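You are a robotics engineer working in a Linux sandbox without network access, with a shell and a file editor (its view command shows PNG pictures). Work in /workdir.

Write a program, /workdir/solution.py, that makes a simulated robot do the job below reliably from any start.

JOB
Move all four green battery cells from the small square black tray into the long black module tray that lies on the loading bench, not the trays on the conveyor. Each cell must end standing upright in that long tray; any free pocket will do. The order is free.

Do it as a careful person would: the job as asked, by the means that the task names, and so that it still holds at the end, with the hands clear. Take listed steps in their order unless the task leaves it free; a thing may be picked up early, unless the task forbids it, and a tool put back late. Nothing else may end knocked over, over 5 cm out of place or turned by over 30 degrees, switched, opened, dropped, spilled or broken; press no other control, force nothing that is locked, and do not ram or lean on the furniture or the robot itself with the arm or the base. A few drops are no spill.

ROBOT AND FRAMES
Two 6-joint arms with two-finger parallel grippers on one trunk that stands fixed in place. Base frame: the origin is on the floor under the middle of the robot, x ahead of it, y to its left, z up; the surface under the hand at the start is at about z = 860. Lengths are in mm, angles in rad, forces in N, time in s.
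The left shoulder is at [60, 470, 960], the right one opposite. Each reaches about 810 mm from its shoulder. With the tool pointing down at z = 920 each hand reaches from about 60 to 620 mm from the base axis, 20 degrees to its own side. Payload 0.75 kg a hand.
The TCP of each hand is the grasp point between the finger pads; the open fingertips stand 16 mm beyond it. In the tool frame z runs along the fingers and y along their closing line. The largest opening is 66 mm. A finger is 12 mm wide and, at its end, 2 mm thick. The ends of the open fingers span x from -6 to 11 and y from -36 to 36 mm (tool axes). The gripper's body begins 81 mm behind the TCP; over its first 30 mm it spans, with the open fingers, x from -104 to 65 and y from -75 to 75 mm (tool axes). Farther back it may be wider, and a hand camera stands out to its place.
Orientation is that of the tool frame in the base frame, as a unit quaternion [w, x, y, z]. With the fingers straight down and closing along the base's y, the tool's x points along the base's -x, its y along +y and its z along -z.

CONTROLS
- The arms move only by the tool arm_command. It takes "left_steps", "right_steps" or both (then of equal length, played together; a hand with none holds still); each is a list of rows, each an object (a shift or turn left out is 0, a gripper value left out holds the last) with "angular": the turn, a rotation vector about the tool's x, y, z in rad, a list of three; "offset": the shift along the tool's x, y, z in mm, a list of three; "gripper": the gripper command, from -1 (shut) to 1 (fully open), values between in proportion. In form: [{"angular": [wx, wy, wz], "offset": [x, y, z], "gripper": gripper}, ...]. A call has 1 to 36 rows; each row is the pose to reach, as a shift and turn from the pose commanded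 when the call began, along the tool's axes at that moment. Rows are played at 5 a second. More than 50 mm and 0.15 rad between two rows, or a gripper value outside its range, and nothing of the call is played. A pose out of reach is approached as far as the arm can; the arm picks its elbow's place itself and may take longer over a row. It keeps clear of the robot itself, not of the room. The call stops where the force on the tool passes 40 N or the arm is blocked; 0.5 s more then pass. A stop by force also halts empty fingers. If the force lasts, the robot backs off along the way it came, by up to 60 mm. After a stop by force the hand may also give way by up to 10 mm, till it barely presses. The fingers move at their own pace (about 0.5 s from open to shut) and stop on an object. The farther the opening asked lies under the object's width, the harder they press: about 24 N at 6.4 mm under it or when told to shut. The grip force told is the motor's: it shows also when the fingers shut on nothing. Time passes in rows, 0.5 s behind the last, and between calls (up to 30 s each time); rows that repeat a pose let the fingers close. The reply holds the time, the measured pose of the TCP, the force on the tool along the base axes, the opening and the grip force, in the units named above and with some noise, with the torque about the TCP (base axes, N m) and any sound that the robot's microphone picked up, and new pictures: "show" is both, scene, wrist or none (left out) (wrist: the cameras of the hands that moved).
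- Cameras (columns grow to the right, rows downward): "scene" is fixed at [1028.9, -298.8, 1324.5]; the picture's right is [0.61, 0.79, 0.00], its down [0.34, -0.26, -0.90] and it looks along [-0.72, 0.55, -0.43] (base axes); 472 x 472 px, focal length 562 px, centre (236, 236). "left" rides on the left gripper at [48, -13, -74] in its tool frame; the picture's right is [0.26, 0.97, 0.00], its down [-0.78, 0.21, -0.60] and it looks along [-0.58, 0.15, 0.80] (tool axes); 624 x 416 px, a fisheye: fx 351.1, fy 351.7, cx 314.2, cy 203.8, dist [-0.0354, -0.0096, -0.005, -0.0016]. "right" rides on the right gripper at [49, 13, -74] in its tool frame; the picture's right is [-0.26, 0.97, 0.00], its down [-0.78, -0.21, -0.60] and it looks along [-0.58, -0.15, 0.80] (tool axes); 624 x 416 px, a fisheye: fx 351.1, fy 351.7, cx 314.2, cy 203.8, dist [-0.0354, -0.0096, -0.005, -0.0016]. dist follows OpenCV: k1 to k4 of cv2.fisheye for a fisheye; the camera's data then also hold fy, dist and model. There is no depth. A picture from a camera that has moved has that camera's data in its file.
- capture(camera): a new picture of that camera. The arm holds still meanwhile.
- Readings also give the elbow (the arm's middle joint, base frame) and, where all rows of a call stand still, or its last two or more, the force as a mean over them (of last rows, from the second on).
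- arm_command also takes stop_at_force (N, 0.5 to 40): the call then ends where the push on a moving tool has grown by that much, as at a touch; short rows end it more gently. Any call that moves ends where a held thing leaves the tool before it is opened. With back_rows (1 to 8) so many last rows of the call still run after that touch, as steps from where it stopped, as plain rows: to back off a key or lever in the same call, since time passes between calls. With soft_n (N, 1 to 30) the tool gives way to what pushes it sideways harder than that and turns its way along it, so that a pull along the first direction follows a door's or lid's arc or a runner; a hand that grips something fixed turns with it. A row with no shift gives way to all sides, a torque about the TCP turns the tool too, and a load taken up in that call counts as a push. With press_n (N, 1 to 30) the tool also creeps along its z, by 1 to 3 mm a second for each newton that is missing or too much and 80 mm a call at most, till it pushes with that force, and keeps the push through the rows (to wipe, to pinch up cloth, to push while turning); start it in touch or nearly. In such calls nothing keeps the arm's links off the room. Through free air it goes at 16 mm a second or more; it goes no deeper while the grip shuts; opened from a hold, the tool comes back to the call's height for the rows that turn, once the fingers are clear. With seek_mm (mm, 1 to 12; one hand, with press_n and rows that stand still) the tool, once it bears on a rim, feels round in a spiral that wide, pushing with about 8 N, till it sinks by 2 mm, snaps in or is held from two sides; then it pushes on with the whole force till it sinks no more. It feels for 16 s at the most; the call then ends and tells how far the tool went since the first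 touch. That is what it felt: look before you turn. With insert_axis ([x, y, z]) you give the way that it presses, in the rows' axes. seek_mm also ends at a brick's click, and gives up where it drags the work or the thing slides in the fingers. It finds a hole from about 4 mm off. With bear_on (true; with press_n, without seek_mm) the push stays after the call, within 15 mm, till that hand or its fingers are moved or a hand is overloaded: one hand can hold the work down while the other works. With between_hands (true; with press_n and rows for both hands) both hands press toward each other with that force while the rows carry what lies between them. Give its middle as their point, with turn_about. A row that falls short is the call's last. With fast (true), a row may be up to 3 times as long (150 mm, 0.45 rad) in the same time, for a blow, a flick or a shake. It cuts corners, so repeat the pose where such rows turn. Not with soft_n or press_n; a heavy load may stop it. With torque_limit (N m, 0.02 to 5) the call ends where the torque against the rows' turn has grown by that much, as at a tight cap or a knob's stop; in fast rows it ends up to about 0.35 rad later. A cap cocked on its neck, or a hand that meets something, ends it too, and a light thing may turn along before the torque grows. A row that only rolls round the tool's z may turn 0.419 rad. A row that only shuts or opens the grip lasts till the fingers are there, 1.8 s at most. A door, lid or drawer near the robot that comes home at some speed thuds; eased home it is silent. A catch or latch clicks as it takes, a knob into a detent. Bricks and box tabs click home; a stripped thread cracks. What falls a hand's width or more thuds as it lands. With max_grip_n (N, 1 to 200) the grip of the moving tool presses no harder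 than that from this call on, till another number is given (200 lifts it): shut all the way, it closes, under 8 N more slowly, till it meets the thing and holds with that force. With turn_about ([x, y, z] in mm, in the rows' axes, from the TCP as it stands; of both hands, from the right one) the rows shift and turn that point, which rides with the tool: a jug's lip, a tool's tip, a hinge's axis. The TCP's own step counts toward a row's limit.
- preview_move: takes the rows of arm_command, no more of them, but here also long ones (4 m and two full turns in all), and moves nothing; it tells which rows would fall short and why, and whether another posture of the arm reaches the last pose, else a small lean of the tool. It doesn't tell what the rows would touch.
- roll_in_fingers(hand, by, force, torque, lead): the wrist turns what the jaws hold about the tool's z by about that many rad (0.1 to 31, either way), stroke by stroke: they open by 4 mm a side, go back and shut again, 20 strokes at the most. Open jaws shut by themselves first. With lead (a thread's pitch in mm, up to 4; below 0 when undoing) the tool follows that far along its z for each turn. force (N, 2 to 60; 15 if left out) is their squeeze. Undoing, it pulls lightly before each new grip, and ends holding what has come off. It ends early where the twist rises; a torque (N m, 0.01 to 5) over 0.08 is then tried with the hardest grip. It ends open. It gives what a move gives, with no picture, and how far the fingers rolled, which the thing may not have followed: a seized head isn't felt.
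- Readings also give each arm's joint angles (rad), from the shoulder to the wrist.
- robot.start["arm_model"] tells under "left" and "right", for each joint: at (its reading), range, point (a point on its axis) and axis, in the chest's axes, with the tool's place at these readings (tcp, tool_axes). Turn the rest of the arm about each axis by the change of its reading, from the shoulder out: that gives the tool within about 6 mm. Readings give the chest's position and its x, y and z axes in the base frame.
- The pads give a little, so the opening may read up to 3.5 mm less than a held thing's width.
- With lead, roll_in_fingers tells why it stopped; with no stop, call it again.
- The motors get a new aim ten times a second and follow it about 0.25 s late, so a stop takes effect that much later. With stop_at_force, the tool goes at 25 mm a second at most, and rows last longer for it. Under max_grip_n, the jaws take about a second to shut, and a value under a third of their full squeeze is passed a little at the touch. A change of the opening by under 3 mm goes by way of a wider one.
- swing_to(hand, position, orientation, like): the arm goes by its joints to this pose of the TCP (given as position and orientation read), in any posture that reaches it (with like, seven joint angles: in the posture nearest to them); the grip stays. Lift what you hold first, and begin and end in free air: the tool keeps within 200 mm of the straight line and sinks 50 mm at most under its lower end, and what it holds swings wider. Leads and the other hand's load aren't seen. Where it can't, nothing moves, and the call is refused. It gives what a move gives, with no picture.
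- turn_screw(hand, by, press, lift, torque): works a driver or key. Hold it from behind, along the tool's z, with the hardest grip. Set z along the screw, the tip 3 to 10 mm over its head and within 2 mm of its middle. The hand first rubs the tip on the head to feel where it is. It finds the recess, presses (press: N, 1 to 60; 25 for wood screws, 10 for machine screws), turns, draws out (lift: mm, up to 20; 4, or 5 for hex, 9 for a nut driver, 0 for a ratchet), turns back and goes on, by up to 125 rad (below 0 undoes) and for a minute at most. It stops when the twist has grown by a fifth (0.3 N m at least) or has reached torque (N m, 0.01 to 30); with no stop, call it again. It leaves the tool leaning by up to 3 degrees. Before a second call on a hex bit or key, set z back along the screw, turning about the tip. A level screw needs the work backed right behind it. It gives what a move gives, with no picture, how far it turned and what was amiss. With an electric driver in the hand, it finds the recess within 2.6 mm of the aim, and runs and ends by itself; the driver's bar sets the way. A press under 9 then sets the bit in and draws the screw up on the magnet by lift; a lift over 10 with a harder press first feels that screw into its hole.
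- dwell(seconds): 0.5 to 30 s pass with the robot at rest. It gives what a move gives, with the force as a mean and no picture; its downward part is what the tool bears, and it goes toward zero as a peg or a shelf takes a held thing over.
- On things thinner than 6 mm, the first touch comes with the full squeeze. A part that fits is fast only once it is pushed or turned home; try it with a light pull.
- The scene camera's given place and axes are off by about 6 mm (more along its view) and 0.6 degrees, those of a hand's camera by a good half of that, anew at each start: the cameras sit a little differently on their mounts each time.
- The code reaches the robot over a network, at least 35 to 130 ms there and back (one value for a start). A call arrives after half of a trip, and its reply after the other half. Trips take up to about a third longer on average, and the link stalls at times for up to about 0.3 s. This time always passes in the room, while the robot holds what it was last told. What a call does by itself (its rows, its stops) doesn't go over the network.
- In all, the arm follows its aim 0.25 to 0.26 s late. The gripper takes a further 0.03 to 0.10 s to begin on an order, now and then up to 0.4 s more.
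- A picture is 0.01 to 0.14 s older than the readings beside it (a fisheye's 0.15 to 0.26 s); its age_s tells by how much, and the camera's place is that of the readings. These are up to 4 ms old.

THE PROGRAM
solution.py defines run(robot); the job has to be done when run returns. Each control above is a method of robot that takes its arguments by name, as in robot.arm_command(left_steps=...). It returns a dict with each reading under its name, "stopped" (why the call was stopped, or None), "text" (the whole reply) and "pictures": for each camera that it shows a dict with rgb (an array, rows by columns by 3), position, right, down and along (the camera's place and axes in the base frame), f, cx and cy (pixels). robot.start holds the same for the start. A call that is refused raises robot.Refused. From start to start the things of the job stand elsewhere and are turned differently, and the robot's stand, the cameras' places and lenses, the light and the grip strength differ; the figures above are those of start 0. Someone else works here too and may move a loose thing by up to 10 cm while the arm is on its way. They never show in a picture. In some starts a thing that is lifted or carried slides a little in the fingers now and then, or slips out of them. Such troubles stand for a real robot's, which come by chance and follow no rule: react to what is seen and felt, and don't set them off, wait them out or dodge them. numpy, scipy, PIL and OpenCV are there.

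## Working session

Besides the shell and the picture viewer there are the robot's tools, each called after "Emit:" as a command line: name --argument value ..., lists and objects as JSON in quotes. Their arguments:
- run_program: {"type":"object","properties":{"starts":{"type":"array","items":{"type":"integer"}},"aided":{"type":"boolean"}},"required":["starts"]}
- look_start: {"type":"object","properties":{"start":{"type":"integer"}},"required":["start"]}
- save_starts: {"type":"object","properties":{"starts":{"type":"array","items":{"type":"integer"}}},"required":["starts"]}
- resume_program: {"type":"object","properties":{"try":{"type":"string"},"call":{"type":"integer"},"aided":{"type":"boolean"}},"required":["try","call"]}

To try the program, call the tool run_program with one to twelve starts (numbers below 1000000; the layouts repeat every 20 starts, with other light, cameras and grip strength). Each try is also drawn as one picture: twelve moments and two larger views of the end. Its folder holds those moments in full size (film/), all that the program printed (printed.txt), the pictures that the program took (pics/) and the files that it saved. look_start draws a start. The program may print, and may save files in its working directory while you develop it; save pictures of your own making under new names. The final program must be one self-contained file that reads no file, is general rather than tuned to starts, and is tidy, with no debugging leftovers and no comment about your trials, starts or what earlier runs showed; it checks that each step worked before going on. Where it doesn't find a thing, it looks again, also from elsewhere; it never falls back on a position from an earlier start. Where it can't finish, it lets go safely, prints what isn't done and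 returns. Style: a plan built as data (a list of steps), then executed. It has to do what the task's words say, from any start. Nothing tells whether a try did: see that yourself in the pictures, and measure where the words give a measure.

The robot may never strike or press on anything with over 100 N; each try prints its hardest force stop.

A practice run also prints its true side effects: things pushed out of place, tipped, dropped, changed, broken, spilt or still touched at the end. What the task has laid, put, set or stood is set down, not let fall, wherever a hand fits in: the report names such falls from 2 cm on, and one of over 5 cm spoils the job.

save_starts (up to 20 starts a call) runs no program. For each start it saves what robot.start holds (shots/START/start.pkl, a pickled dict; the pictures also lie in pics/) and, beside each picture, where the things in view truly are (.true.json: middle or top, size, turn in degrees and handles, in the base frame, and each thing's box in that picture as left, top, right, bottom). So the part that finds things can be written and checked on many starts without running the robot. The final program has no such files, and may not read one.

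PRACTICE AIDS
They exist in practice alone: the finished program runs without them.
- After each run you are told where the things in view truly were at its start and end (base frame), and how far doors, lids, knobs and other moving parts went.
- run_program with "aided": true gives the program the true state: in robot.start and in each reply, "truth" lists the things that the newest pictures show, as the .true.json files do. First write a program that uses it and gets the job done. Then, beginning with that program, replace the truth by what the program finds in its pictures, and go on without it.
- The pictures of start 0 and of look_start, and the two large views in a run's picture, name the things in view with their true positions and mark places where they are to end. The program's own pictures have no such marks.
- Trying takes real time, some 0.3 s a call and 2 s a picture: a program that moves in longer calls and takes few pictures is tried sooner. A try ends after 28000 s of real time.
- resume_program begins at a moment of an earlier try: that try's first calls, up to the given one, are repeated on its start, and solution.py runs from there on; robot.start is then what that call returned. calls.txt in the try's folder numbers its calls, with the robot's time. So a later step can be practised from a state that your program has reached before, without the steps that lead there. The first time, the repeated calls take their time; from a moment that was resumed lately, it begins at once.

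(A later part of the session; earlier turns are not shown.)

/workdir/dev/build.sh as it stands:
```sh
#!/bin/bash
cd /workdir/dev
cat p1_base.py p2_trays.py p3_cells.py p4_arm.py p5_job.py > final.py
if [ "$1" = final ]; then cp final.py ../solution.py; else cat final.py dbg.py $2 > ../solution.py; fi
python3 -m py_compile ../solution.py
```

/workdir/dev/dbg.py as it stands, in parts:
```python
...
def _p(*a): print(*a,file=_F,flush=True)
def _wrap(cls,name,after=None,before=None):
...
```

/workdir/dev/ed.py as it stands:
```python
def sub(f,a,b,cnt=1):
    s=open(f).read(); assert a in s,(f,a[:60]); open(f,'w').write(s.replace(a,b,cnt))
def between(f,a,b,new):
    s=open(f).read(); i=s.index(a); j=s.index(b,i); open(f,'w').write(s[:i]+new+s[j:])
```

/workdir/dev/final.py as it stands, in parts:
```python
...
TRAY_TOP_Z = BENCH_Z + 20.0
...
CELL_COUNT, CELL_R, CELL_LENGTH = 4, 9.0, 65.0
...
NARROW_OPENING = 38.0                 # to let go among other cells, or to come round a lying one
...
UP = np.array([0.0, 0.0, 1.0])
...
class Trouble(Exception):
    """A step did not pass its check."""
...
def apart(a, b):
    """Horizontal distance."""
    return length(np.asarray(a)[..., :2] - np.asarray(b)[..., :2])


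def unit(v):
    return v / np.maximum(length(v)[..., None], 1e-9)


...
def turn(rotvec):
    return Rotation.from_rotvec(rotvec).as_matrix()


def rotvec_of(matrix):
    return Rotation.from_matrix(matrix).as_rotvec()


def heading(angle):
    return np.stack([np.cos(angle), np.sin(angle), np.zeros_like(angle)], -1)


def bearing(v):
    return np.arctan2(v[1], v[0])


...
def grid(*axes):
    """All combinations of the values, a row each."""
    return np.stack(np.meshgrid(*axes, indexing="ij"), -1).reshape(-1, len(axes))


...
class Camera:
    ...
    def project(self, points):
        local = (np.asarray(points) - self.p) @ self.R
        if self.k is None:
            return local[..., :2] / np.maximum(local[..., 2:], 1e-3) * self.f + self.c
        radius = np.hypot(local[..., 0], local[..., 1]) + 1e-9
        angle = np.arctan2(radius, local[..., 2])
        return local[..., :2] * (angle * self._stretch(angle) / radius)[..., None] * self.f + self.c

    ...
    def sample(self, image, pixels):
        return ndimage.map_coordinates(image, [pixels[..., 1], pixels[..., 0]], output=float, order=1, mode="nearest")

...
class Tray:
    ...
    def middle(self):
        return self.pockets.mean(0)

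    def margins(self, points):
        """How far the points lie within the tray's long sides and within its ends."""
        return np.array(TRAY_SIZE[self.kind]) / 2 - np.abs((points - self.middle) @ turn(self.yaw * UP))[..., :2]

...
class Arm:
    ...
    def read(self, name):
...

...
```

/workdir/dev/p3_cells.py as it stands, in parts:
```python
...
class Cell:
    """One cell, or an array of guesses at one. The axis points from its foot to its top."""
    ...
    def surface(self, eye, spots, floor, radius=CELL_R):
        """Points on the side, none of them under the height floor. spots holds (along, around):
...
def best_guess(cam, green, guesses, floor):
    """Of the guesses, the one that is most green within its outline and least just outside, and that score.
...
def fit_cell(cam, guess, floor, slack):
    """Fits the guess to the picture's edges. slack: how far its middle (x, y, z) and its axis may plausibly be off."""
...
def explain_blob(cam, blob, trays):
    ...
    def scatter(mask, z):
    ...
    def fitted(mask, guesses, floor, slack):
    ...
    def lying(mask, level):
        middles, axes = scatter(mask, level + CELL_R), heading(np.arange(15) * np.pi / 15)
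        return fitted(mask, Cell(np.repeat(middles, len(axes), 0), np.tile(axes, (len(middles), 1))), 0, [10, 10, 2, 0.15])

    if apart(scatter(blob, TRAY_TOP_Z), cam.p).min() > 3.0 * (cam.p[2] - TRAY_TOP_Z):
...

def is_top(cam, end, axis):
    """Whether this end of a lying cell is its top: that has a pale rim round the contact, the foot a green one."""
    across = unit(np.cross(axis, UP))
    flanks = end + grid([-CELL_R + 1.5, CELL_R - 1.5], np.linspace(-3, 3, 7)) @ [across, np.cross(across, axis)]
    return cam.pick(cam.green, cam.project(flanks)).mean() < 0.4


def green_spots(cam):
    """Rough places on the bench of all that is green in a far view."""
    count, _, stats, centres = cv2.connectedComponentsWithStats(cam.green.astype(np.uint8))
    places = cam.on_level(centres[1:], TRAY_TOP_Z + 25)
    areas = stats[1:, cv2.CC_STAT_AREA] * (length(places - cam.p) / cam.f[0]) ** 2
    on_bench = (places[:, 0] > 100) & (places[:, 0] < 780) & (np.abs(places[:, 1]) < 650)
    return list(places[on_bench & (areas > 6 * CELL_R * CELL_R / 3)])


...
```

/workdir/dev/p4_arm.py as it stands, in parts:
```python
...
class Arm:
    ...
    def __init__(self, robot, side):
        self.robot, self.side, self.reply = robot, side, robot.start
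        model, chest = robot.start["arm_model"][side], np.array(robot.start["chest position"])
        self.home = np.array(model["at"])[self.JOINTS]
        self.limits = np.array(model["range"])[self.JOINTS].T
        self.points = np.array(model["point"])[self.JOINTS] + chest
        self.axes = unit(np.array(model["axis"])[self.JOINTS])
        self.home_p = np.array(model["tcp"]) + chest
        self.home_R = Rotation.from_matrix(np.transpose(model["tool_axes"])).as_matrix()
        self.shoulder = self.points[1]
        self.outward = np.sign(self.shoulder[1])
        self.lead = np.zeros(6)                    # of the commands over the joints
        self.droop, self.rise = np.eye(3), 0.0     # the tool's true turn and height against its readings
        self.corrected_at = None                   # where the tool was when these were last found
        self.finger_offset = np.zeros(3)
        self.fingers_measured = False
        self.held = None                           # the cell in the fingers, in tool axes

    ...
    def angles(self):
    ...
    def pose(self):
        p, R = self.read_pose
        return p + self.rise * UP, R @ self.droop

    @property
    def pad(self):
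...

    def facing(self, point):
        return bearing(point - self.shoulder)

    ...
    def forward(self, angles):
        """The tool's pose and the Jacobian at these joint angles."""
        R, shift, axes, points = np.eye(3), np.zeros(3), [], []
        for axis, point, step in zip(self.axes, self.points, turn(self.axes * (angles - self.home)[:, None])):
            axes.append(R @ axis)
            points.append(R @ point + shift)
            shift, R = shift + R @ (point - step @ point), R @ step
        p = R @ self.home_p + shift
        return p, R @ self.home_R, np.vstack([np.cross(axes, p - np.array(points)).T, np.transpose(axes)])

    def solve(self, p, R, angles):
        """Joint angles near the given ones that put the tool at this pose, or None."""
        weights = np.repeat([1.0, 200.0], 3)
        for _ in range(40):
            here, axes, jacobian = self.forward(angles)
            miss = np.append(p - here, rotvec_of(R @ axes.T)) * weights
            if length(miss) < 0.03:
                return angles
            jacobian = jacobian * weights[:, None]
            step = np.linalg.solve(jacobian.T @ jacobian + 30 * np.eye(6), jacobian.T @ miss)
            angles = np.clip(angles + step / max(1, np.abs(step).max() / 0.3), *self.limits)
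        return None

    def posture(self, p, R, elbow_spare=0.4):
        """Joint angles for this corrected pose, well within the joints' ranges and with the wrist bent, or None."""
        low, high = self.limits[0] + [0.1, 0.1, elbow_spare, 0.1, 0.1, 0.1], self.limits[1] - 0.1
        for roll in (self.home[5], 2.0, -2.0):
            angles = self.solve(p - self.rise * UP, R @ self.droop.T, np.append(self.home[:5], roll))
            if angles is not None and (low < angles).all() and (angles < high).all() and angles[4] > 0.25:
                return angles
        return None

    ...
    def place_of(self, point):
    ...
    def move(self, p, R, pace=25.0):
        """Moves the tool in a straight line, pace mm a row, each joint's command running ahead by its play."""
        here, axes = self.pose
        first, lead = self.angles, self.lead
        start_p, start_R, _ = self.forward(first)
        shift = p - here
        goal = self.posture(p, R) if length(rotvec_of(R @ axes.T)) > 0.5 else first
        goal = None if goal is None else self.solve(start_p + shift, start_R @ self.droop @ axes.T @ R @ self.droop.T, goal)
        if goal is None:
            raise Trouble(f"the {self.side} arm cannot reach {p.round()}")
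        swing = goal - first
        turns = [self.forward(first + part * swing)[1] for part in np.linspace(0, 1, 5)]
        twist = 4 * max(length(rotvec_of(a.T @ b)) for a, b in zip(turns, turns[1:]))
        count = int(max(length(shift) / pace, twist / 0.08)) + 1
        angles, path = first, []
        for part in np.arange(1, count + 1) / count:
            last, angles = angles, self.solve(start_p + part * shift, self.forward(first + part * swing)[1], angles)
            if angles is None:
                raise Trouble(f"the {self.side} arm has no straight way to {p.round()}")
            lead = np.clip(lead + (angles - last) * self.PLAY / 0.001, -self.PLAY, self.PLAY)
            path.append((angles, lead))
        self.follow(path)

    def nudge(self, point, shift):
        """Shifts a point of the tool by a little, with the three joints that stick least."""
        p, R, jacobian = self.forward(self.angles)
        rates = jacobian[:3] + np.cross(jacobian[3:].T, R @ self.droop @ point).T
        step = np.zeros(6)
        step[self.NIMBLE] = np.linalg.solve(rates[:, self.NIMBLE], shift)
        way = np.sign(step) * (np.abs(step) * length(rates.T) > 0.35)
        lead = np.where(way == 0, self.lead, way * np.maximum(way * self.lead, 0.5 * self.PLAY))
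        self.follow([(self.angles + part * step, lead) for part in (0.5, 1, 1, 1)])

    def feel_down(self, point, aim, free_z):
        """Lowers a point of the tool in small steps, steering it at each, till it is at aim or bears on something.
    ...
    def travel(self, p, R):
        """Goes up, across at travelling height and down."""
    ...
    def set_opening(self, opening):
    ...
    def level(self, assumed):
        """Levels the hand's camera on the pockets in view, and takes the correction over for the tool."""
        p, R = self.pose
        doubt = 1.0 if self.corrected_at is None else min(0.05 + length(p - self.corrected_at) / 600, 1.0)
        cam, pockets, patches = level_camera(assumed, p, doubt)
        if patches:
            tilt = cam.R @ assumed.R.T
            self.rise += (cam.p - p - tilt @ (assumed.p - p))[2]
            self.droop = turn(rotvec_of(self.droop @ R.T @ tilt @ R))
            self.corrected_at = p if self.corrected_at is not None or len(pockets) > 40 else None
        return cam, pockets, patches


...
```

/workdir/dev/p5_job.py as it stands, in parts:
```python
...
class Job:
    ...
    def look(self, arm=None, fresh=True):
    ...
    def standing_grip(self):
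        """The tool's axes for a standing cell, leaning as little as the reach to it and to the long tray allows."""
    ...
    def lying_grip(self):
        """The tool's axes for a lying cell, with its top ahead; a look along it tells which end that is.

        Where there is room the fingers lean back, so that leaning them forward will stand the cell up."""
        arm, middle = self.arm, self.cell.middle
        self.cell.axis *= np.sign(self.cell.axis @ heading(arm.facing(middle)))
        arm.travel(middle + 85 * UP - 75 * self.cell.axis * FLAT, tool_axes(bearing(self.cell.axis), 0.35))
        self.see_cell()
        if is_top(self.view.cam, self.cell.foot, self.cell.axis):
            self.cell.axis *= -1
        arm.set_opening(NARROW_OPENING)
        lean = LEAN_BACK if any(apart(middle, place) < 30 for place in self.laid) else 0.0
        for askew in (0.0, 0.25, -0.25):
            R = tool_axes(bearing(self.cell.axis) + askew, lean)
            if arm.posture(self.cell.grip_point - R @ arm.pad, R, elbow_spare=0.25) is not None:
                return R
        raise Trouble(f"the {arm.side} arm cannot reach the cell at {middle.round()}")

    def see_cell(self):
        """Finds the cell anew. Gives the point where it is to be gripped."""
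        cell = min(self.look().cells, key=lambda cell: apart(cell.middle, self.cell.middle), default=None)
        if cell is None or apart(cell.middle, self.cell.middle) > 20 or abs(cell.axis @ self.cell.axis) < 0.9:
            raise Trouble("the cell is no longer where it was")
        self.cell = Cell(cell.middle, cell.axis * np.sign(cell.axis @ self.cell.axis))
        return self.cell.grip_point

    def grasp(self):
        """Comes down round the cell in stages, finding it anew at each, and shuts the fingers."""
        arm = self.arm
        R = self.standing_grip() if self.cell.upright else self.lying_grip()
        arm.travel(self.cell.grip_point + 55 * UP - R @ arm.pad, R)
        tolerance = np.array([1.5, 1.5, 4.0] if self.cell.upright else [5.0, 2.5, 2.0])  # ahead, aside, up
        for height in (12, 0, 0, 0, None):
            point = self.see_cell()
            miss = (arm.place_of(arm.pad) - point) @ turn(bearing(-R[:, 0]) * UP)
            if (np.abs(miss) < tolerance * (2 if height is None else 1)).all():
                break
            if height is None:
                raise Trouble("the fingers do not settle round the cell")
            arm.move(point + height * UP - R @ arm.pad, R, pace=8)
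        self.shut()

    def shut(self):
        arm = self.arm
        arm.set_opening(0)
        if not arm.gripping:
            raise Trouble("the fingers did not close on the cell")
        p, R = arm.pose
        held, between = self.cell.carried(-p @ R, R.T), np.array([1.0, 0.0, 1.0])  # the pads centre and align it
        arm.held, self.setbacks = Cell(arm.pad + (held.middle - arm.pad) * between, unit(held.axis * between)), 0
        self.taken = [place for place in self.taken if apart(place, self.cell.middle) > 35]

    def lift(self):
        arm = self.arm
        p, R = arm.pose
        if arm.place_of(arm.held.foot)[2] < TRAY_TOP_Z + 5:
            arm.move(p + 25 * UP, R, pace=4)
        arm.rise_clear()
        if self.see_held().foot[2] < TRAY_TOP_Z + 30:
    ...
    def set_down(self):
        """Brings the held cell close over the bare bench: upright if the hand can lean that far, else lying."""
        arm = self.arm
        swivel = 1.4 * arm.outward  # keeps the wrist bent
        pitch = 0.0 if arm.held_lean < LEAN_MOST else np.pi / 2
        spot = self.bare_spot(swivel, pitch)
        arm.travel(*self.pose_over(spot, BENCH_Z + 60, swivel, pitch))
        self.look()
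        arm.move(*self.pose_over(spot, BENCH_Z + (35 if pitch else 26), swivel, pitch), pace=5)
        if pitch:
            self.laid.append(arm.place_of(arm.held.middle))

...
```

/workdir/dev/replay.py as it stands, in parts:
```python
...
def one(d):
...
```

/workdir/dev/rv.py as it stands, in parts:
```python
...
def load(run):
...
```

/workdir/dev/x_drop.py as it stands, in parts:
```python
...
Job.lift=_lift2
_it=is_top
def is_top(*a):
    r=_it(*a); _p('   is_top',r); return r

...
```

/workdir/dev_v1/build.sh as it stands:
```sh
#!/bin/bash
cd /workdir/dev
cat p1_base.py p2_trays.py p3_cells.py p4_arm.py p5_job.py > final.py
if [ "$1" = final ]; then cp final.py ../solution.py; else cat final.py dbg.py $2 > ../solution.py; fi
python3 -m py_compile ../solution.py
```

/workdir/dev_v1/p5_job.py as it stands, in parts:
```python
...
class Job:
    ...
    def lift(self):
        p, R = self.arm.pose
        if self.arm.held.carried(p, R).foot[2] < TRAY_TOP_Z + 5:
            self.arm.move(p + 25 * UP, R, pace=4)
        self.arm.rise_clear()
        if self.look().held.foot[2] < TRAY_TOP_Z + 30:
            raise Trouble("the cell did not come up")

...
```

View /workdir/pics/rv.png

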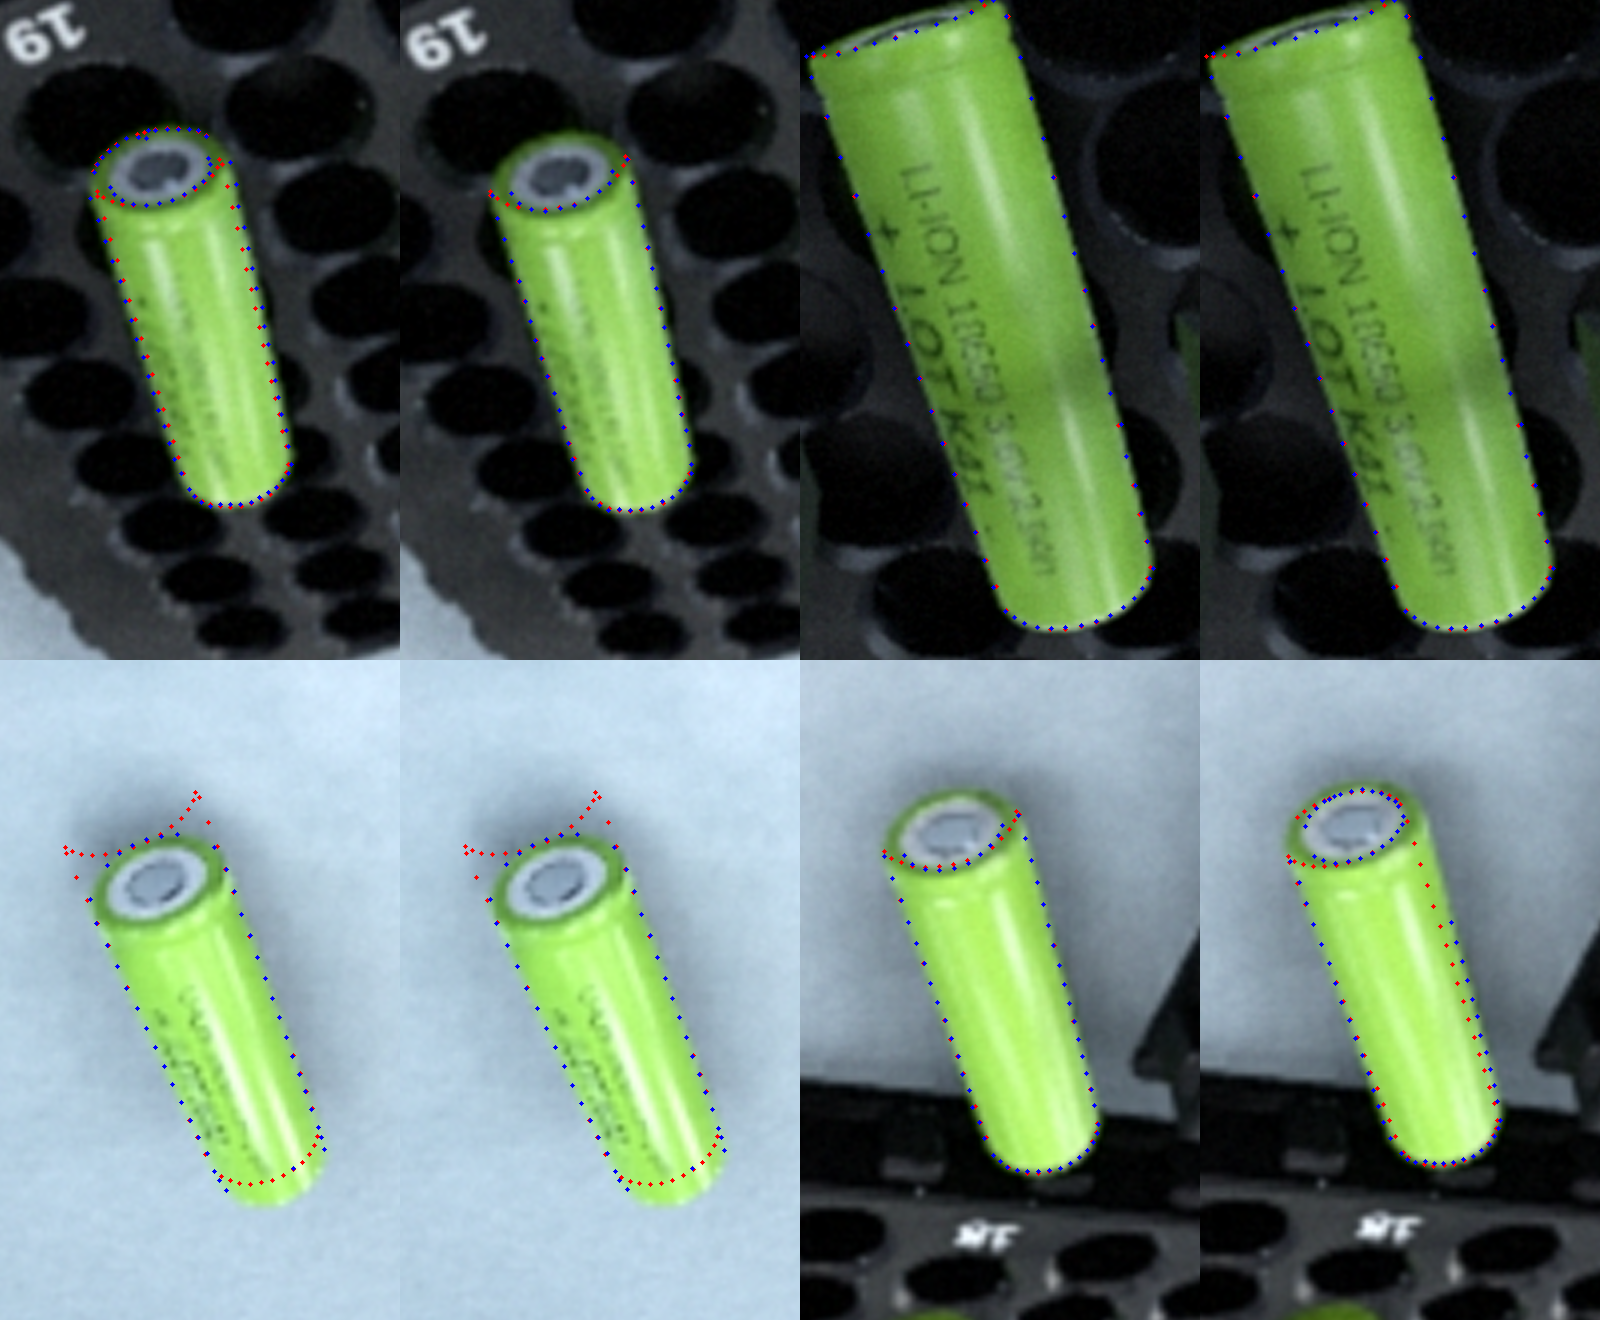

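```bash
cd /workdir/dev && export OMP_NUM_THREADS=1 OPENBLAS_NUM_THREADS=1 && cat ed.py && python3 replay.py 010 011 012 013 > rep0.txt; python3 - <<'EOF'
from ed import *
sub('p3_cells.py','''        middles, axes = scatter(mask, level + CELL_R), heading(np.arange(15) * np.pi / 15)
        return fitted(mask, Cell(np.repeat(middles, len(axes), 0), np.tile(axes, (len(middles), 1))), 0, [10, 10, 2, 0.15])
''','''        middles = scatter(mask, level + CELL_R)
        axes = heading(bearing(middles.mean(0) - cam.p) + np.linspace(-1.47, 1.47, 15))
        guess, score = best_guess(cam, mask, Cell(np.repeat(middles, len(axes), 0), np.tile(axes, (len(middles), 1))), 0)
        slid = [Cell(guess.middle + slide * guess.axis, guess.axis) for slide in (0, 7, -7, 14) if score > 0.35]
        return max((fit_cell(cam, cell, 0, [10, 10, 5, 0.15]) for cell in slid), key=lambda fit: fit.support, default=guess)
''')
between('p3_cells.py','def is_top(','def green_spots','''def shows_foot(cam, cell):
    """Whether the end of a lying cell that is taken for its foot is that: the foot has a green rim, the top a pale one."""
    def tint(points):
        pixels = cam.project(points)
        return (cam.sample(cam.lime, pixels) / (cam.sample(cam.grey, pixels) + 10)).mean(-1)

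    across = unit(np.cross(cell.axis, UP))
    lower_half = heading(np.linspace(0, -np.pi, 15))[:, :2] @ [across, np.cross(across, cell.axis)]
    faces = cell.foot + grid(np.arange(-12, 24, 0.7), [-1, 0, 1]) @ [cell.axis, across]
    rim, within, beyond = (tint(faces[:, None] + radius * lower_half) for radius in (CELL_R - 1.2, CELL_R / 2, CELL_R + 2))
    side = tint(cell.surface(cam.p, grid(np.linspace(-0.5, 0.7, 7), [-0.6, -0.3, 0.3, 0.6]), 0))
    return (rim - np.maximum(within, beyond)).max() > 0.52 * (side - np.median(beyond))


''')
EOF
sed -n '/def shows_foot/,/def green_spots/p' p3_cells.py | tail -5; python3 replay.py 010 011 012 013 > rep1.txt; head -1 rep0.txt rep1.txt; diff <(sort rep0.txt) <(sort rep1.txt) | wc -l; python3 - <<'EOF'
import re,numpy as np
for f in ('rep0.txt','rep1.txt'):
    L=[re.match(r'(\S+) #(\d+) \[(.*)\] (\S+)/(\S+) d(\d+)',l) for l in open(f)][1:]
    ly=[(float(m[3].split()[2]),float(m[5]),int(m[6]),m[0]) for m in L if abs(float(m[4]))<0.6]
    print(f,len(L),'lying',len(ly),'sup>0.7',sum(l[1]>0.7 for l in ly),'median dz',np.median([min(abs(l[0]-869),abs(l[0]-889)) for l in ly]))
print('\n'.join(l[3] for l in ly))
EOF
```

```text
def sub(f,a,b,cnt=1):
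    s=open(f).read(); assert a in s,(f,a[:60]); open(f,'w').write(s.replace(a,b,cnt))
def between(f,a,b,new):
    s=open(f).read(); i=s.index(a); j=s.index(b,i); open(f,'w').write(s[:i]+new+s[j:])
    side = tint(cell.surface(cam.p, grid(np.linspace(-0.5, 0.7, 7), [-0.6, -0.3, 0.3, 0.6]), 0))
    return (rim - np.maximum(within, beyond)).max() > 0.52 * (side - np.median(beyond))


def green_spots(cam):
==> rep0.txt <==
seated 1103 other 297

==> rep1.txt <==
seated 1103 other 307
308
rep0.txt 297 lying 127 sup>0.7 114 median dz 2.0
rep1.txt 307 lying 137 sup>0.7 135 median dz 2.0
/011_start0 #66 [302. 373. 867.] -0.04/0.86 d93
/011_start0 #68 [301. 374. 870.] -0.06/0.86 d90
/011_start3 #64 [ 288. -374.  867.] -0.04/0.86 d76
/011_start3 #66 [ 287. -375.  871.] -0.09/0.86 d77
/012_start0 #34 [427. 271. 883.] 0.39/0.86 d58
/012_start0 #36 [418. 268. 885.] 0.26/0.88 d166
/012_start0 #38 [415. 268. 883.] 0.19/0.72 d216
/012_start0 #41 [416. 270. 884.] 0.29/0.73 d215
/012_start0 #52 [420. 270. 884.] 0.10/0.73 d202
/012_start0 #76 [426. 272. 889.] -0.13/0.76 d41
/012_start0 #79 [422. 268. 884.] 0.14/0.86 d189
/012_start0 #120 [414. 272. 873.] 0.03/0.79 d259
/012_start0 #131 [409. 273. 869.] -0.13/0.58 d264
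/012_start0 #153 [439. 299. 889.] 0.18/0.59 d75
/012_start0 #156 [427. 270. 878.] 0.31/0.91 d87
/012_start0 #178 [426. 272. 881.] 0.37/0.89 d54
/012_start0 #180 [424. 271. 890.] -0.06/0.71 d30
/012_start0 #183 [427. 271. 878.] 0.29/0.91 d91
/012_start0 #226 [214. 536. 872.] -0.05/0.91 d82
/012_start0 #231 [217. 538. 870.] -0.04/0.88 d73
/012_start2 #32 [489. 388. 898.] -0.05/0.82 d138
/012_start2 #34 [487. 391. 889.] 0.03/0.80 d334
/012_start2 #48 [481. 390. 893.] 0.01/0.79 d302
/012_start2 #50 [494. 386. 893.] -0.10/0.89 d60
/012_start2 #72 [491. 386. 895.] -0.08/0.80 d107
/012_start2 #75 [489. 390. 888.] 0.01/0.78 d275
/012_start2 #88 [490. 383. 896.] -0.02/0.87 d116
/012_start2 #114 [488. 383. 897.] -0.08/0.82 d149
/012_start2 #183 [493. 386. 896.] -0.03/0.88 d38
/012_start2 #186 [492. 388. 895.] -0.07/0.83 d95
/012_start2 #243 [338. 586. 870.] -0.06/0.88 d114
/012_start2 #248 [337. 586. 873.] -0.09/0.91 d90
/012_start3 #32 [ 285. -228.  870.] -0.10/0.91 d81
/012_start3 #34 [ 287. -229.  867.] -0.08/0.91 d124
/012_start3 #177 [ 294. -229.  869.] -0.04/0.88 d99
/012_start4 #31 [ 389. -289.  871.] -0.11/0.91 d81
/012_start4 #33 [ 389. -294.  869.] -0.10/0.91 d205
/012_start4 #36 [ 390. -297.  868.] -0.09/0.86 d219
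/012_start4 #47 [ 391. -295.  867.] -0.06/0.91 d202
/012_start4 #71 [ 391. -284.  869.] -0.08/0.76 d55
/012_start4 #74 [ 387. -289.  867.] -0.08/0.71 d166
/012_start4 #117 [ 383. -292.  873.] -0.06/0.86 d235
/012_start4 #128 [ 382. -291.  874.] -0.01/0.78 d240
/012_start4 #176 [ 395. -290.  875.] -0.05/0.85 d246
/012_start4 #196 [ 391. -287.  873.] -0.07/0.80 d110
/012_start4 #212 [ 397. -284.  867.] -0.01/0.85 d217
/012_start4 #249 [ 391. -286.  869.] -0.06/0.89 d58
/012_start4 #252 [ 390. -288.  871.] -0.08/0.88 d87
013_start11 #32 [ 477. -199.  896.] -0.06/0.81 d119
013_start11 #35 [ 471. -191.  895.] 0.00/0.79 d417
013_start11 #40 [ 478. -190.  894.] -0.02/0.83 d367
013_start11 #80 [ 475. -192.  892.] 0.02/0.80 d440
013_start11 #91 [ 471. -193.  892.] -0.07/0.74 d400
013_start11 #121 [ 463. -198.  896.] 0.00/0.82 d283
013_start11 #134 [ 482. -198.  893.] -0.00/0.84 d41
013_start11 #159 [ 480. -198.  893.] -0.05/0.85 d97
013_start11 #162 [ 480. -200.  895.] -0.09/0.83 d88
013_start11 #170 [ 477. -199.  897.] -0.08/0.82 d117
013_start11 #172 [ 477. -200.  897.] -0.08/0.85 d117
013_start11 #174 [ 477. -200.  897.] -0.08/0.85 d119
013_start11 #183 [ 480. -200.  894.] -0.09/0.83 d85
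013_start11 #198 [ 478. -199.  895.] -0.06/0.76 d119
013_start11 #207 [ 480. -200.  895.] -0.10/0.83 d86
013_start11 #251 [ 338. -501.  872.] -0.04/0.91 d117
013_start11 #253 [ 335. -498.  874.] -0.04/0.86 d156
013_start11 #255 [ 335. -498.  874.] -0.03/0.85 d153
013_start11 #266 [ 330. -501.  866.] -0.03/0.91 d79
/013_start3 #32 [ 290. -233.  868.] -0.09/0.91 d88
/013_start3 #34 [ 292. -233.  866.] -0.01/0.91 d124
/013_start3 #170 [ 289. -233.  870.] -0.08/0.89 d90
/013_start3 #215 [ 323. -489.  870.] -0.10/0.91 d103
/013_start3 #220 [ 325. -501.  868.] -0.01/0.91 d92
/013_start4 #33 [ 385. -261.  869.] -0.02/0.85 d84
/013_start4 #35 [ 383. -267.  870.] 0.01/0.85 d190
/013_start4 #49 [ 383. -267.  870.] 0.01/0.83 d187
/013_start4 #73 [ 387. -256.  869.] -0.01/0.82 d85
/013_start4 #76 [ 381. -263.  869.] -0.02/0.84 d138
/013_start4 #110 [ 384. -258.  870.] -0.00/0.81 d21
/013_start4 #113 [ 382. -268.  870.] 0.00/0.82 d219
/013_start4 #124 [ 377. -264.  874.] -0.06/0.80 d217
/013_start4 #152 [ 385. -261.  870.] -0.02/0.85 d92
/013_start4 #170 [ 385. -261.  872.] -0.04/0.88 d82
/013_start4 #172 [ 386. -258.  869.] 0.02/0.88 d81
/013_start4 #175 [ 384. -261.  870.] -0.02/0.85 d88
/013_start4 #197 [ 384. -263.  873.] -0.06/0.86 d82
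/013_start4 #199 [ 385. -261.  873.] -0.04/0.87 d80
/013_start4 #202 [ 384. -263.  872.] -0.03/0.85 d87
/013_start4 #250 [ 327. -502.  867.] -0.05/0.91 d107
/013_start4 #258 [ 324. -501.  871.] -0.07/0.88 d63
/013_start4 #260 [ 323. -505.  863.] -0.00/0.84 d123
/013_start4 #263 [ 327. -500.  867.] -0.06/0.89 d89
/013_start9 #29 [ 476. -211.  873.] -0.09/0.86 d82
/013_start9 #31 [ 466. -211.  874.] -0.01/0.77 d199
/013_start9 #33 [ 469. -213.  868.] -0.08/0.75 d201
/013_start9 #35 [ 473. -210.  871.] -0.07/0.86 d106
/013_start9 #51 [ 467. -225.  869.] -0.16/0.71 d237
/013_start9 #80 [ 470. -211.  868.] -0.09/0.89 d150
/013_start9 #91 [ 461. -211.  874.] -0.13/0.82 d141
/013_start9 #114 [ 475. -210.  875.] -0.14/0.83 d10
/013_start9 #117 [ 467. -215.  867.] -0.00/0.76 d247
/013_start9 #158 [ 477. -211.  871.] -0.07/0.86 d90
/013_start9 #172 [ 479. -212.  870.] -0.06/0.86 d84
/013_start9 #175 [ 477. -211.  871.] -0.07/0.88 d89
/013_start9 #189 [ 479. -213.  873.] -0.09/0.85 d85
/013_start9 #192 [ 477. -212.  871.] -0.06/0.86 d92
/013_start9 #206 [ 479. -212.  873.] -0.09/0.86 d84
/013_start9 #209 [ 477. -212.  871.] -0.06/0.88 d87
/013_start9 #223 [ 479. -212.  873.] -0.08/0.86 d85
/013_start9 #226 [ 477. -212.  872.] -0.08/0.88 d87
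/013_start9 #240 [ 479. -213.  874.] -0.09/0.86 d83
/013_start9 #243 [ 478. -212.  871.] -0.06/0.88 d92
/013_start9 #257 [ 481. -211.  870.] -0.06/0.86 d86
/013_start9 #259 [ 480. -213.  875.] -0.11/0.86 d73
/013_start9 #262 [ 478. -212.  870.] -0.06/0.88 d87
/013_start9 #310 [ 344. -466.  875.] -0.19/0.91 d122
/013_start9 #323 [ 332. -501.  866.] -0.04/0.91 d75
/013_start9 #326 [ 330. -501.  867.] -0.04/0.91 d87
/013_start9 #336 [ 332. -501.  867.] -0.05/0.91 d71
/013_start9 #339 [ 330. -501.  868.] -0.03/0.91 d89
/013_start9 #349 [ 333. -501.  866.] -0.01/0.91 d72
/013_start9 #352 [ 330. -500.  867.] -0.02/0.91 d91
/013_start9 #362 [ 331. -501.  867.] -0.07/0.91 d72
/013_start9 #365 [ 330. -500.  869.] -0.04/0.91 d88
/013_start9 #375 [ 332. -501.  866.] -0.01/0.91 d72
/013_start9 #378 [ 330. -501.  868.] -0.02/0.91 d88
/013_start9 #388 [ 332. -501.  867.] -0.06/0.91 d73
/013_start9 #391 [ 330. -500.  868.] -0.03/0.91 d87
/013_start9 #401 [ 332. -501.  866.] -0.04/0.91 d71
/013_start9 #404 [ 331. -501.  868.] -0.03/0.91 d89
/013_start9 #414 [ 332. -501.  867.] -0.06/0.91 d72
/013_start9 #417 [ 330. -501.  867.] -0.03/0.91 d88
/013_start9 #427 [ 333. -501.  866.] -0.03/0.91 d72
/013_start9 #430 [ 330. -501.  868.] -0.02/0.91 d88
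/013_start9 #440 [ 332. -501.  866.] -0.05/0.91 d71
/013_start9 #443 [ 330. -500.  867.] -0.02/0.91 d91
/013_start9 #453 [ 332. -501.  867.] -0.04/0.91 d70
/013_start9 #456 [ 331. -501.  867.] -0.01/0.91 d89
```

```bash
cd /workdir/dev && export OMP_NUM_THREADS=1 OPENBLAS_NUM_THREADS=1 && cat > t25.py <<'EOF'
exec(open('/workdir/dev/replay.py').read().split("def one")[0])
import re
for d in [d for a in sys.argv[1:] for d in sorted(glob.glob('/workdir/runs/'+a+'*'))]:
    start,log,V=load(d.split('/')[-1])
    npk={int(m[1]):int(m[2]) for m in re.finditer(r'look #(\d+) \w (\d+)',open(d+'/trace.txt').read())}
    for side in ('left','right'):
        rows=[]
        M=start['arm_model'][side]; ax=np.array(M['tool_axes'])@np.array(M['axis'][6])
        for v in V:
            if v[1]!=side or v[0]==0 or npk.get(v[0],0)<25: continue
            r=log[v[0]-1][2]; R=qR(r[side+'_orientation']); q=r[side+'_joint angles']
            D=R.T@v[4][1]; roll=turn(ax*q[6])
            rows.append([v[0],q[6],*np.degrees(rotvec_of(D)),*np.degrees(rotvec_of(roll@D@roll.T)),v[4][0][2]-r[side+'_position'][2]])
        if len(rows)<5: continue
        rows=np.array(rows); print(d[-11:],side,ax,'roll range',rows[:,1].min(),rows[:,1].max(),'sd tool',rows[:,2:5].std(0),'sd wrist',rows[:,5:8].std(0))
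        k=np.abs(rows[:,1]-np.median(rows[:,1]))>1
        if k.any(): print(np.median(rows,0)); print(rows[k])
EOF
python3 t25.py 012 013
```

```text
/012_start0 left [-0.  0. -1.] roll range -0.154 0.876 sd tool [0.17 0.63 0.05] sd wrist [0.19 0.11 0.05]
/012_start1 left [-0.  0. -1.] roll range 0.002 0.019 sd tool [0.02 0.02 0.01] sd wrist [0.02 0.03 0.01]
/012_start1 right [0. 0. 1.] roll range -0.056 0.054 sd tool [0.12 0.08 0.07] sd wrist [0.12 0.09 0.07]
/012_start2 left [-0.  0. -1.] roll range -3.002 0.162 sd tool [0.93 0.86 0.07] sd wrist [0.21 0.14 0.07]
[130.    -0.03  -2.64  -2.06  -0.08  -2.6   -2.14  -0.08   2.66]
[[195.    -2.94   1.69   2.07  -0.11  -2.07  -1.7   -0.11   4.65]
 [197.    -3.     1.67   2.16  -0.11  -1.95  -1.9   -0.1    2.71]
 [202.    -2.98   1.86   1.97  -0.12  -2.16  -1.65  -0.11   3.06]]
/012_start3 right [0. 0. 1.] roll range -0.925 2.389 sd tool [0.52 0.3  0.03] sd wrist [0.19 0.11 0.03]
[93.   -0.02  1.64 -0.9   0.08  1.63 -0.96  0.08 -2.68]
[[194.     2.39  -1.62  -0.09   0.17   1.25  -1.04   0.17  -0.74]]
/012_start4 right [0. 0. 1.] roll range -0.908 2.349 sd tool [0.38 0.29 0.04] sd wrist [0.3  0.16 0.04]
[122.    -0.01   0.52  -1.42   0.01   0.51  -1.47   0.01   4.3 ]
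[[269.     2.35  -0.6    0.6   -0.04  -0.    -0.84  -0.04   3.77]]
/012_start5 left [-0. -0. -1.] roll range -0.082 0.009 sd tool [0.09 0.08 0.01] sd wrist [0.09 0.08 0.01]
/013_start0 left [-0.  0. -1.] roll range -0.091 -0.017 sd tool [0.19 0.11 0.03] sd wrist [0.19 0.1  0.03]
/013_start1 left [-0.  0. -1.] roll range -0.059 0.03 sd tool [0.11 0.14 0.04] sd wrist [0.11 0.13 0.04]
/013_start1 right [0. 0. 1.] roll range -0.051 0.047 sd tool [0.2  0.08 0.01] sd wrist [0.19 0.08 0.01]
013_start11 left [-0.  0. -1.] roll range -0.075 0.002 sd tool [0.08 0.16 0.  ] sd wrist [0.08 0.16 0.  ]
013_start11 right [0. 0. 1.] roll range -0.08 1.077 sd tool [0.16 1.06 0.22] sd wrist [0.08 0.14 0.22]
[172.    -0.03   3.07   1.03   0.29   3.11   0.98   0.29  -3.72]
[[165.     1.07   2.53  -1.95   0.22   2.92   1.3    0.22  -1.58]
 [186.     1.08   2.5   -1.91   0.41   2.87   1.3    0.41  -1.46]
 [210.     1.07   2.68  -1.93   0.55   2.97   1.43   0.55  -1.43]]
/013_start3 right [0. 0. 1.] roll range -0.086 2.288 sd tool [0.48 0.12 0.05] sd wrist [0.17 0.1  0.05]
[125.    -0.02   1.63  -0.91   0.08   1.61  -0.94   0.08  -2.68]
[[187.     2.29  -1.49  -0.49   0.07   1.35  -0.8    0.07  -1.05]]
/013_start4 right [0. 0. 1.] roll range -2.82 0.15 sd tool [0.24 0.38 0.18] sd wrist [0.25 0.13 0.18]
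[129.    -0.01   0.46  -1.43   0.01   0.45  -1.43   0.01   4.14]
[[221.    -2.82   0.34   1.57  -0.3    0.17  -1.6   -0.3    5.43]]
/013_start9 right [0. 0. 1.] roll range -0.723 2.875 sd tool [2.17 1.14 0.6 ] sd wrist [1.34 0.65 0.6 ]
[173.5   -0.05   5.35   1.52   0.29   5.5    1.2    0.29  -5.67]
[[271.     2.88  -4.68  -2.41   1.91   5.16   1.09   1.9   -1.84]
 [281.     2.8   -5.33  -2.93   1.92   6.01   0.96   1.91  -4.58]]
```

```bash
cd /workdir/dev && export OMP_NUM_THREADS=1 OPENBLAS_NUM_THREADS=1 && python3 - <<'EOF'
from ed import *
f='p4_arm.py'
sub(f,'''        self.droop, self.rise = np.eye(3), 0.0     # the tool's true turn and height against its readings
''','''        self.droop, self.rise = np.eye(3), 0.0     # the wrist's true turn and the tool's true height against the readings
''')
sub(f,'''        return p + self.rise * UP, R @ self.droop

''','''        return p + self.rise * UP, R @ self.sag(self.angles)

''')
sub(f,'''    def facing(self, point):
''','''    def roll(self, angles):
        return turn(self.axes[5] @ self.home_R * angles[5])

    def sag(self, angles):
        """The droop in the axes of the tool, which rolls on the wrist."""
        roll = self.roll(angles)
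        return roll.T @ self.droop @ roll

    def facing(self, point):
''')
sub(f,'''        """The tool's pose and the Jacobian at these joint angles."""
''','''        """The tool's pose and the Jacobian at these joint angles, without the corrections."""
''')
sub(f,'''    def solve(self, p, R, angles):
        """Joint angles near the given ones that put the tool at this pose, or None."""
''','''    def true_axes(self, angles):
        return self.forward(angles)[1] @ self.sag(angles)

    def solve(self, p, R, angles):
        """Joint angles near the given ones that put the tool at p with the true axes R, or None."""
''')
sub(f,"rotvec_of(R @ axes.T)) * weights","rotvec_of(R @ (axes @ self.sag(angles)).T)) * weights")
sub(f,"self.solve(p - self.rise * UP, R @ self.droop.T, np.append","self.solve(p - self.rise * UP, R, np.append")
sub(f,'''        start_p, start_R, _ = self.forward(first)
        shift = p - here
''','''        start, shift = self.forward(first)[0], p - here
''')
sub(f,"self.solve(start_p + shift, start_R @ self.droop @ axes.T @ R @ self.droop.T, goal)","self.solve(start + shift, self.true_axes(first) @ axes.T @ R, goal)")
sub(f,"self.solve(start_p + part * shift, self.forward(first + part * swing)[1], angles)","self.solve(start + part * shift, self.true_axes(first + part * swing), angles)")
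sub(f,'''        p, R, jacobian = self.forward(self.angles)
        rates = jacobian[:3] + np.cross(jacobian[3:].T, R @ self.droop @ point).T
''','''        jacobian = self.forward(self.angles)[2]
        rates = jacobian[:3] + np.cross(jacobian[3:].T, self.pose[1] @ point).T
''')
sub(f,'''            self.droop = turn(rotvec_of(self.droop @ R.T @ tilt @ R))
''','''            wrist = R @ self.roll(self.angles).T
            self.droop = turn(rotvec_of(self.droop @ wrist.T @ tilt @ wrist))
''')
f='p5_job.py'
sub(f,'''        if is_top(self.view.cam, self.cell.foot, self.cell.axis):
''','''        if not shows_foot(self.view.cam, self.cell):
''')
between(f,'    def see_cell(self):','    def shut(self):','''    def see_cell(self):
        """Finds the cell anew. Gives the point where it is to be gripped."""
        cell = min(self.look().cells, key=lambda cell: apart(cell.middle, self.cell.middle), default=None)
        leeway = 20 if self.cell.upright else 45
        if cell is None or apart(cell.middle, self.cell.middle) > leeway or abs(cell.axis @ self.cell.axis) < 0.9:
            raise Trouble("the cell is no longer where it was")
        self.cell = Cell(cell.middle, cell.axis * np.sign(cell.axis @ self.cell.axis))
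        return self.cell.grip_point

    def miss(self, point):
        """How far the pads' middle is from the point: ahead, aside and up."""
        return np.abs((self.arm.place_of(self.arm.pad) - point) @ turn(bearing(self.arm.pose[1][:, 1]) * UP - np.pi / 2 * UP))

    def straddle_standing(self):
        """Comes down round the cell in stages, finding it anew at each."""
        arm, R, tolerance = self.arm, self.standing_grip(), np.array([1.5, 1.5, 4.0])
        arm.travel(self.cell.grip_point + 55 * UP - R @ arm.pad, R)
        for height in (12, 0, 0, 0):
            point = self.see_cell()
            if (self.miss(point) < tolerance).all():
                return
            arm.move(point + height * UP - R @ arm.pad, R, pace=8)
        if (self.miss(self.see_cell()) > 2 * tolerance).any():
            raise Trouble("the fingers do not settle round the cell")

    def clearing_shift(self):
        """The shift to the side that keeps the fingers off the trays next to a cell lying on the bench."""
        along = self.cell.grip_point + np.array([[-10], [0], [10]]) * self.cell.axis
        across = unit(np.cross(self.cell.axis, UP))
        walls = [tray for tray in self.view.trays.values() if self.cell.middle[2] < TRAY_TOP_Z]
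        return sum((-0.7 * side * np.clip(tray.margins(along + (NARROW_OPENING / 2 + 10) * side).min(1).max(), 0, 20)
                    for tray in walls for side in (across, -across)), np.zeros(3))

    def straddle_lying(self):
        """Feels down round the cell. Fingers that are stopped short sweep it toward their middle, for the next try."""
        arm, shift = self.arm, self.clearing_shift()
        R = self.lying_grip()
        arm.travel(self.cell.grip_point + shift + 55 * UP - R @ arm.pad, R)
        arm.move(self.see_cell() + shift + 26 * UP - R @ arm.pad, R, pace=8)
        for _ in range(2):
            point = self.see_cell() + shift
            arm.feel_down(arm.pad, point - UP, point[2] + 18)
        if (self.miss(self.see_cell()) > [10, 15, 3.5]).any():
            arm.set_opening(2 * CELL_R)
            raise Trouble("the fingers do not settle round the cell")

    def grasp(self):
        if self.cell.upright:
            self.straddle_standing()
        else:
            self.straddle_lying()
        self.shut()

''')
sub(f,"BENCH_Z + (35 if pitch else 26), swivel","BENCH_Z + (45 if pitch else 36), swivel")
sub('x_drop.py','''_it=is_top
def is_top(*a):
    r=_it(*a); _p('   is_top',r); return r''','''_it=shows_foot
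def shows_foot(*a):
    r=_it(*a); _p('   is_top',not r); return r
_wrap(Job,'clearing_shift',lambda s,r:_p('   shift',r))''')
EOF
./build.sh dbg x_drop.py
```

```text
(no output)
```

```bash
cd /workdir/dev && python3 - <<'EOF'
from ed import *
sub('p5_job.py','''        return np.abs((self.arm.place_of(self.arm.pad) - point) @ turn(bearing(self.arm.pose[1][:, 1]) * UP - np.pi / 2 * UP))
''','''        p, R = self.arm.pose
        return np.abs((p + R @ self.arm.pad - point) @ turn(bearing(-R[:, 0]) * UP))
''')
EOF
./build.sh dbg x_drop.py
```

```text
(no output)
```

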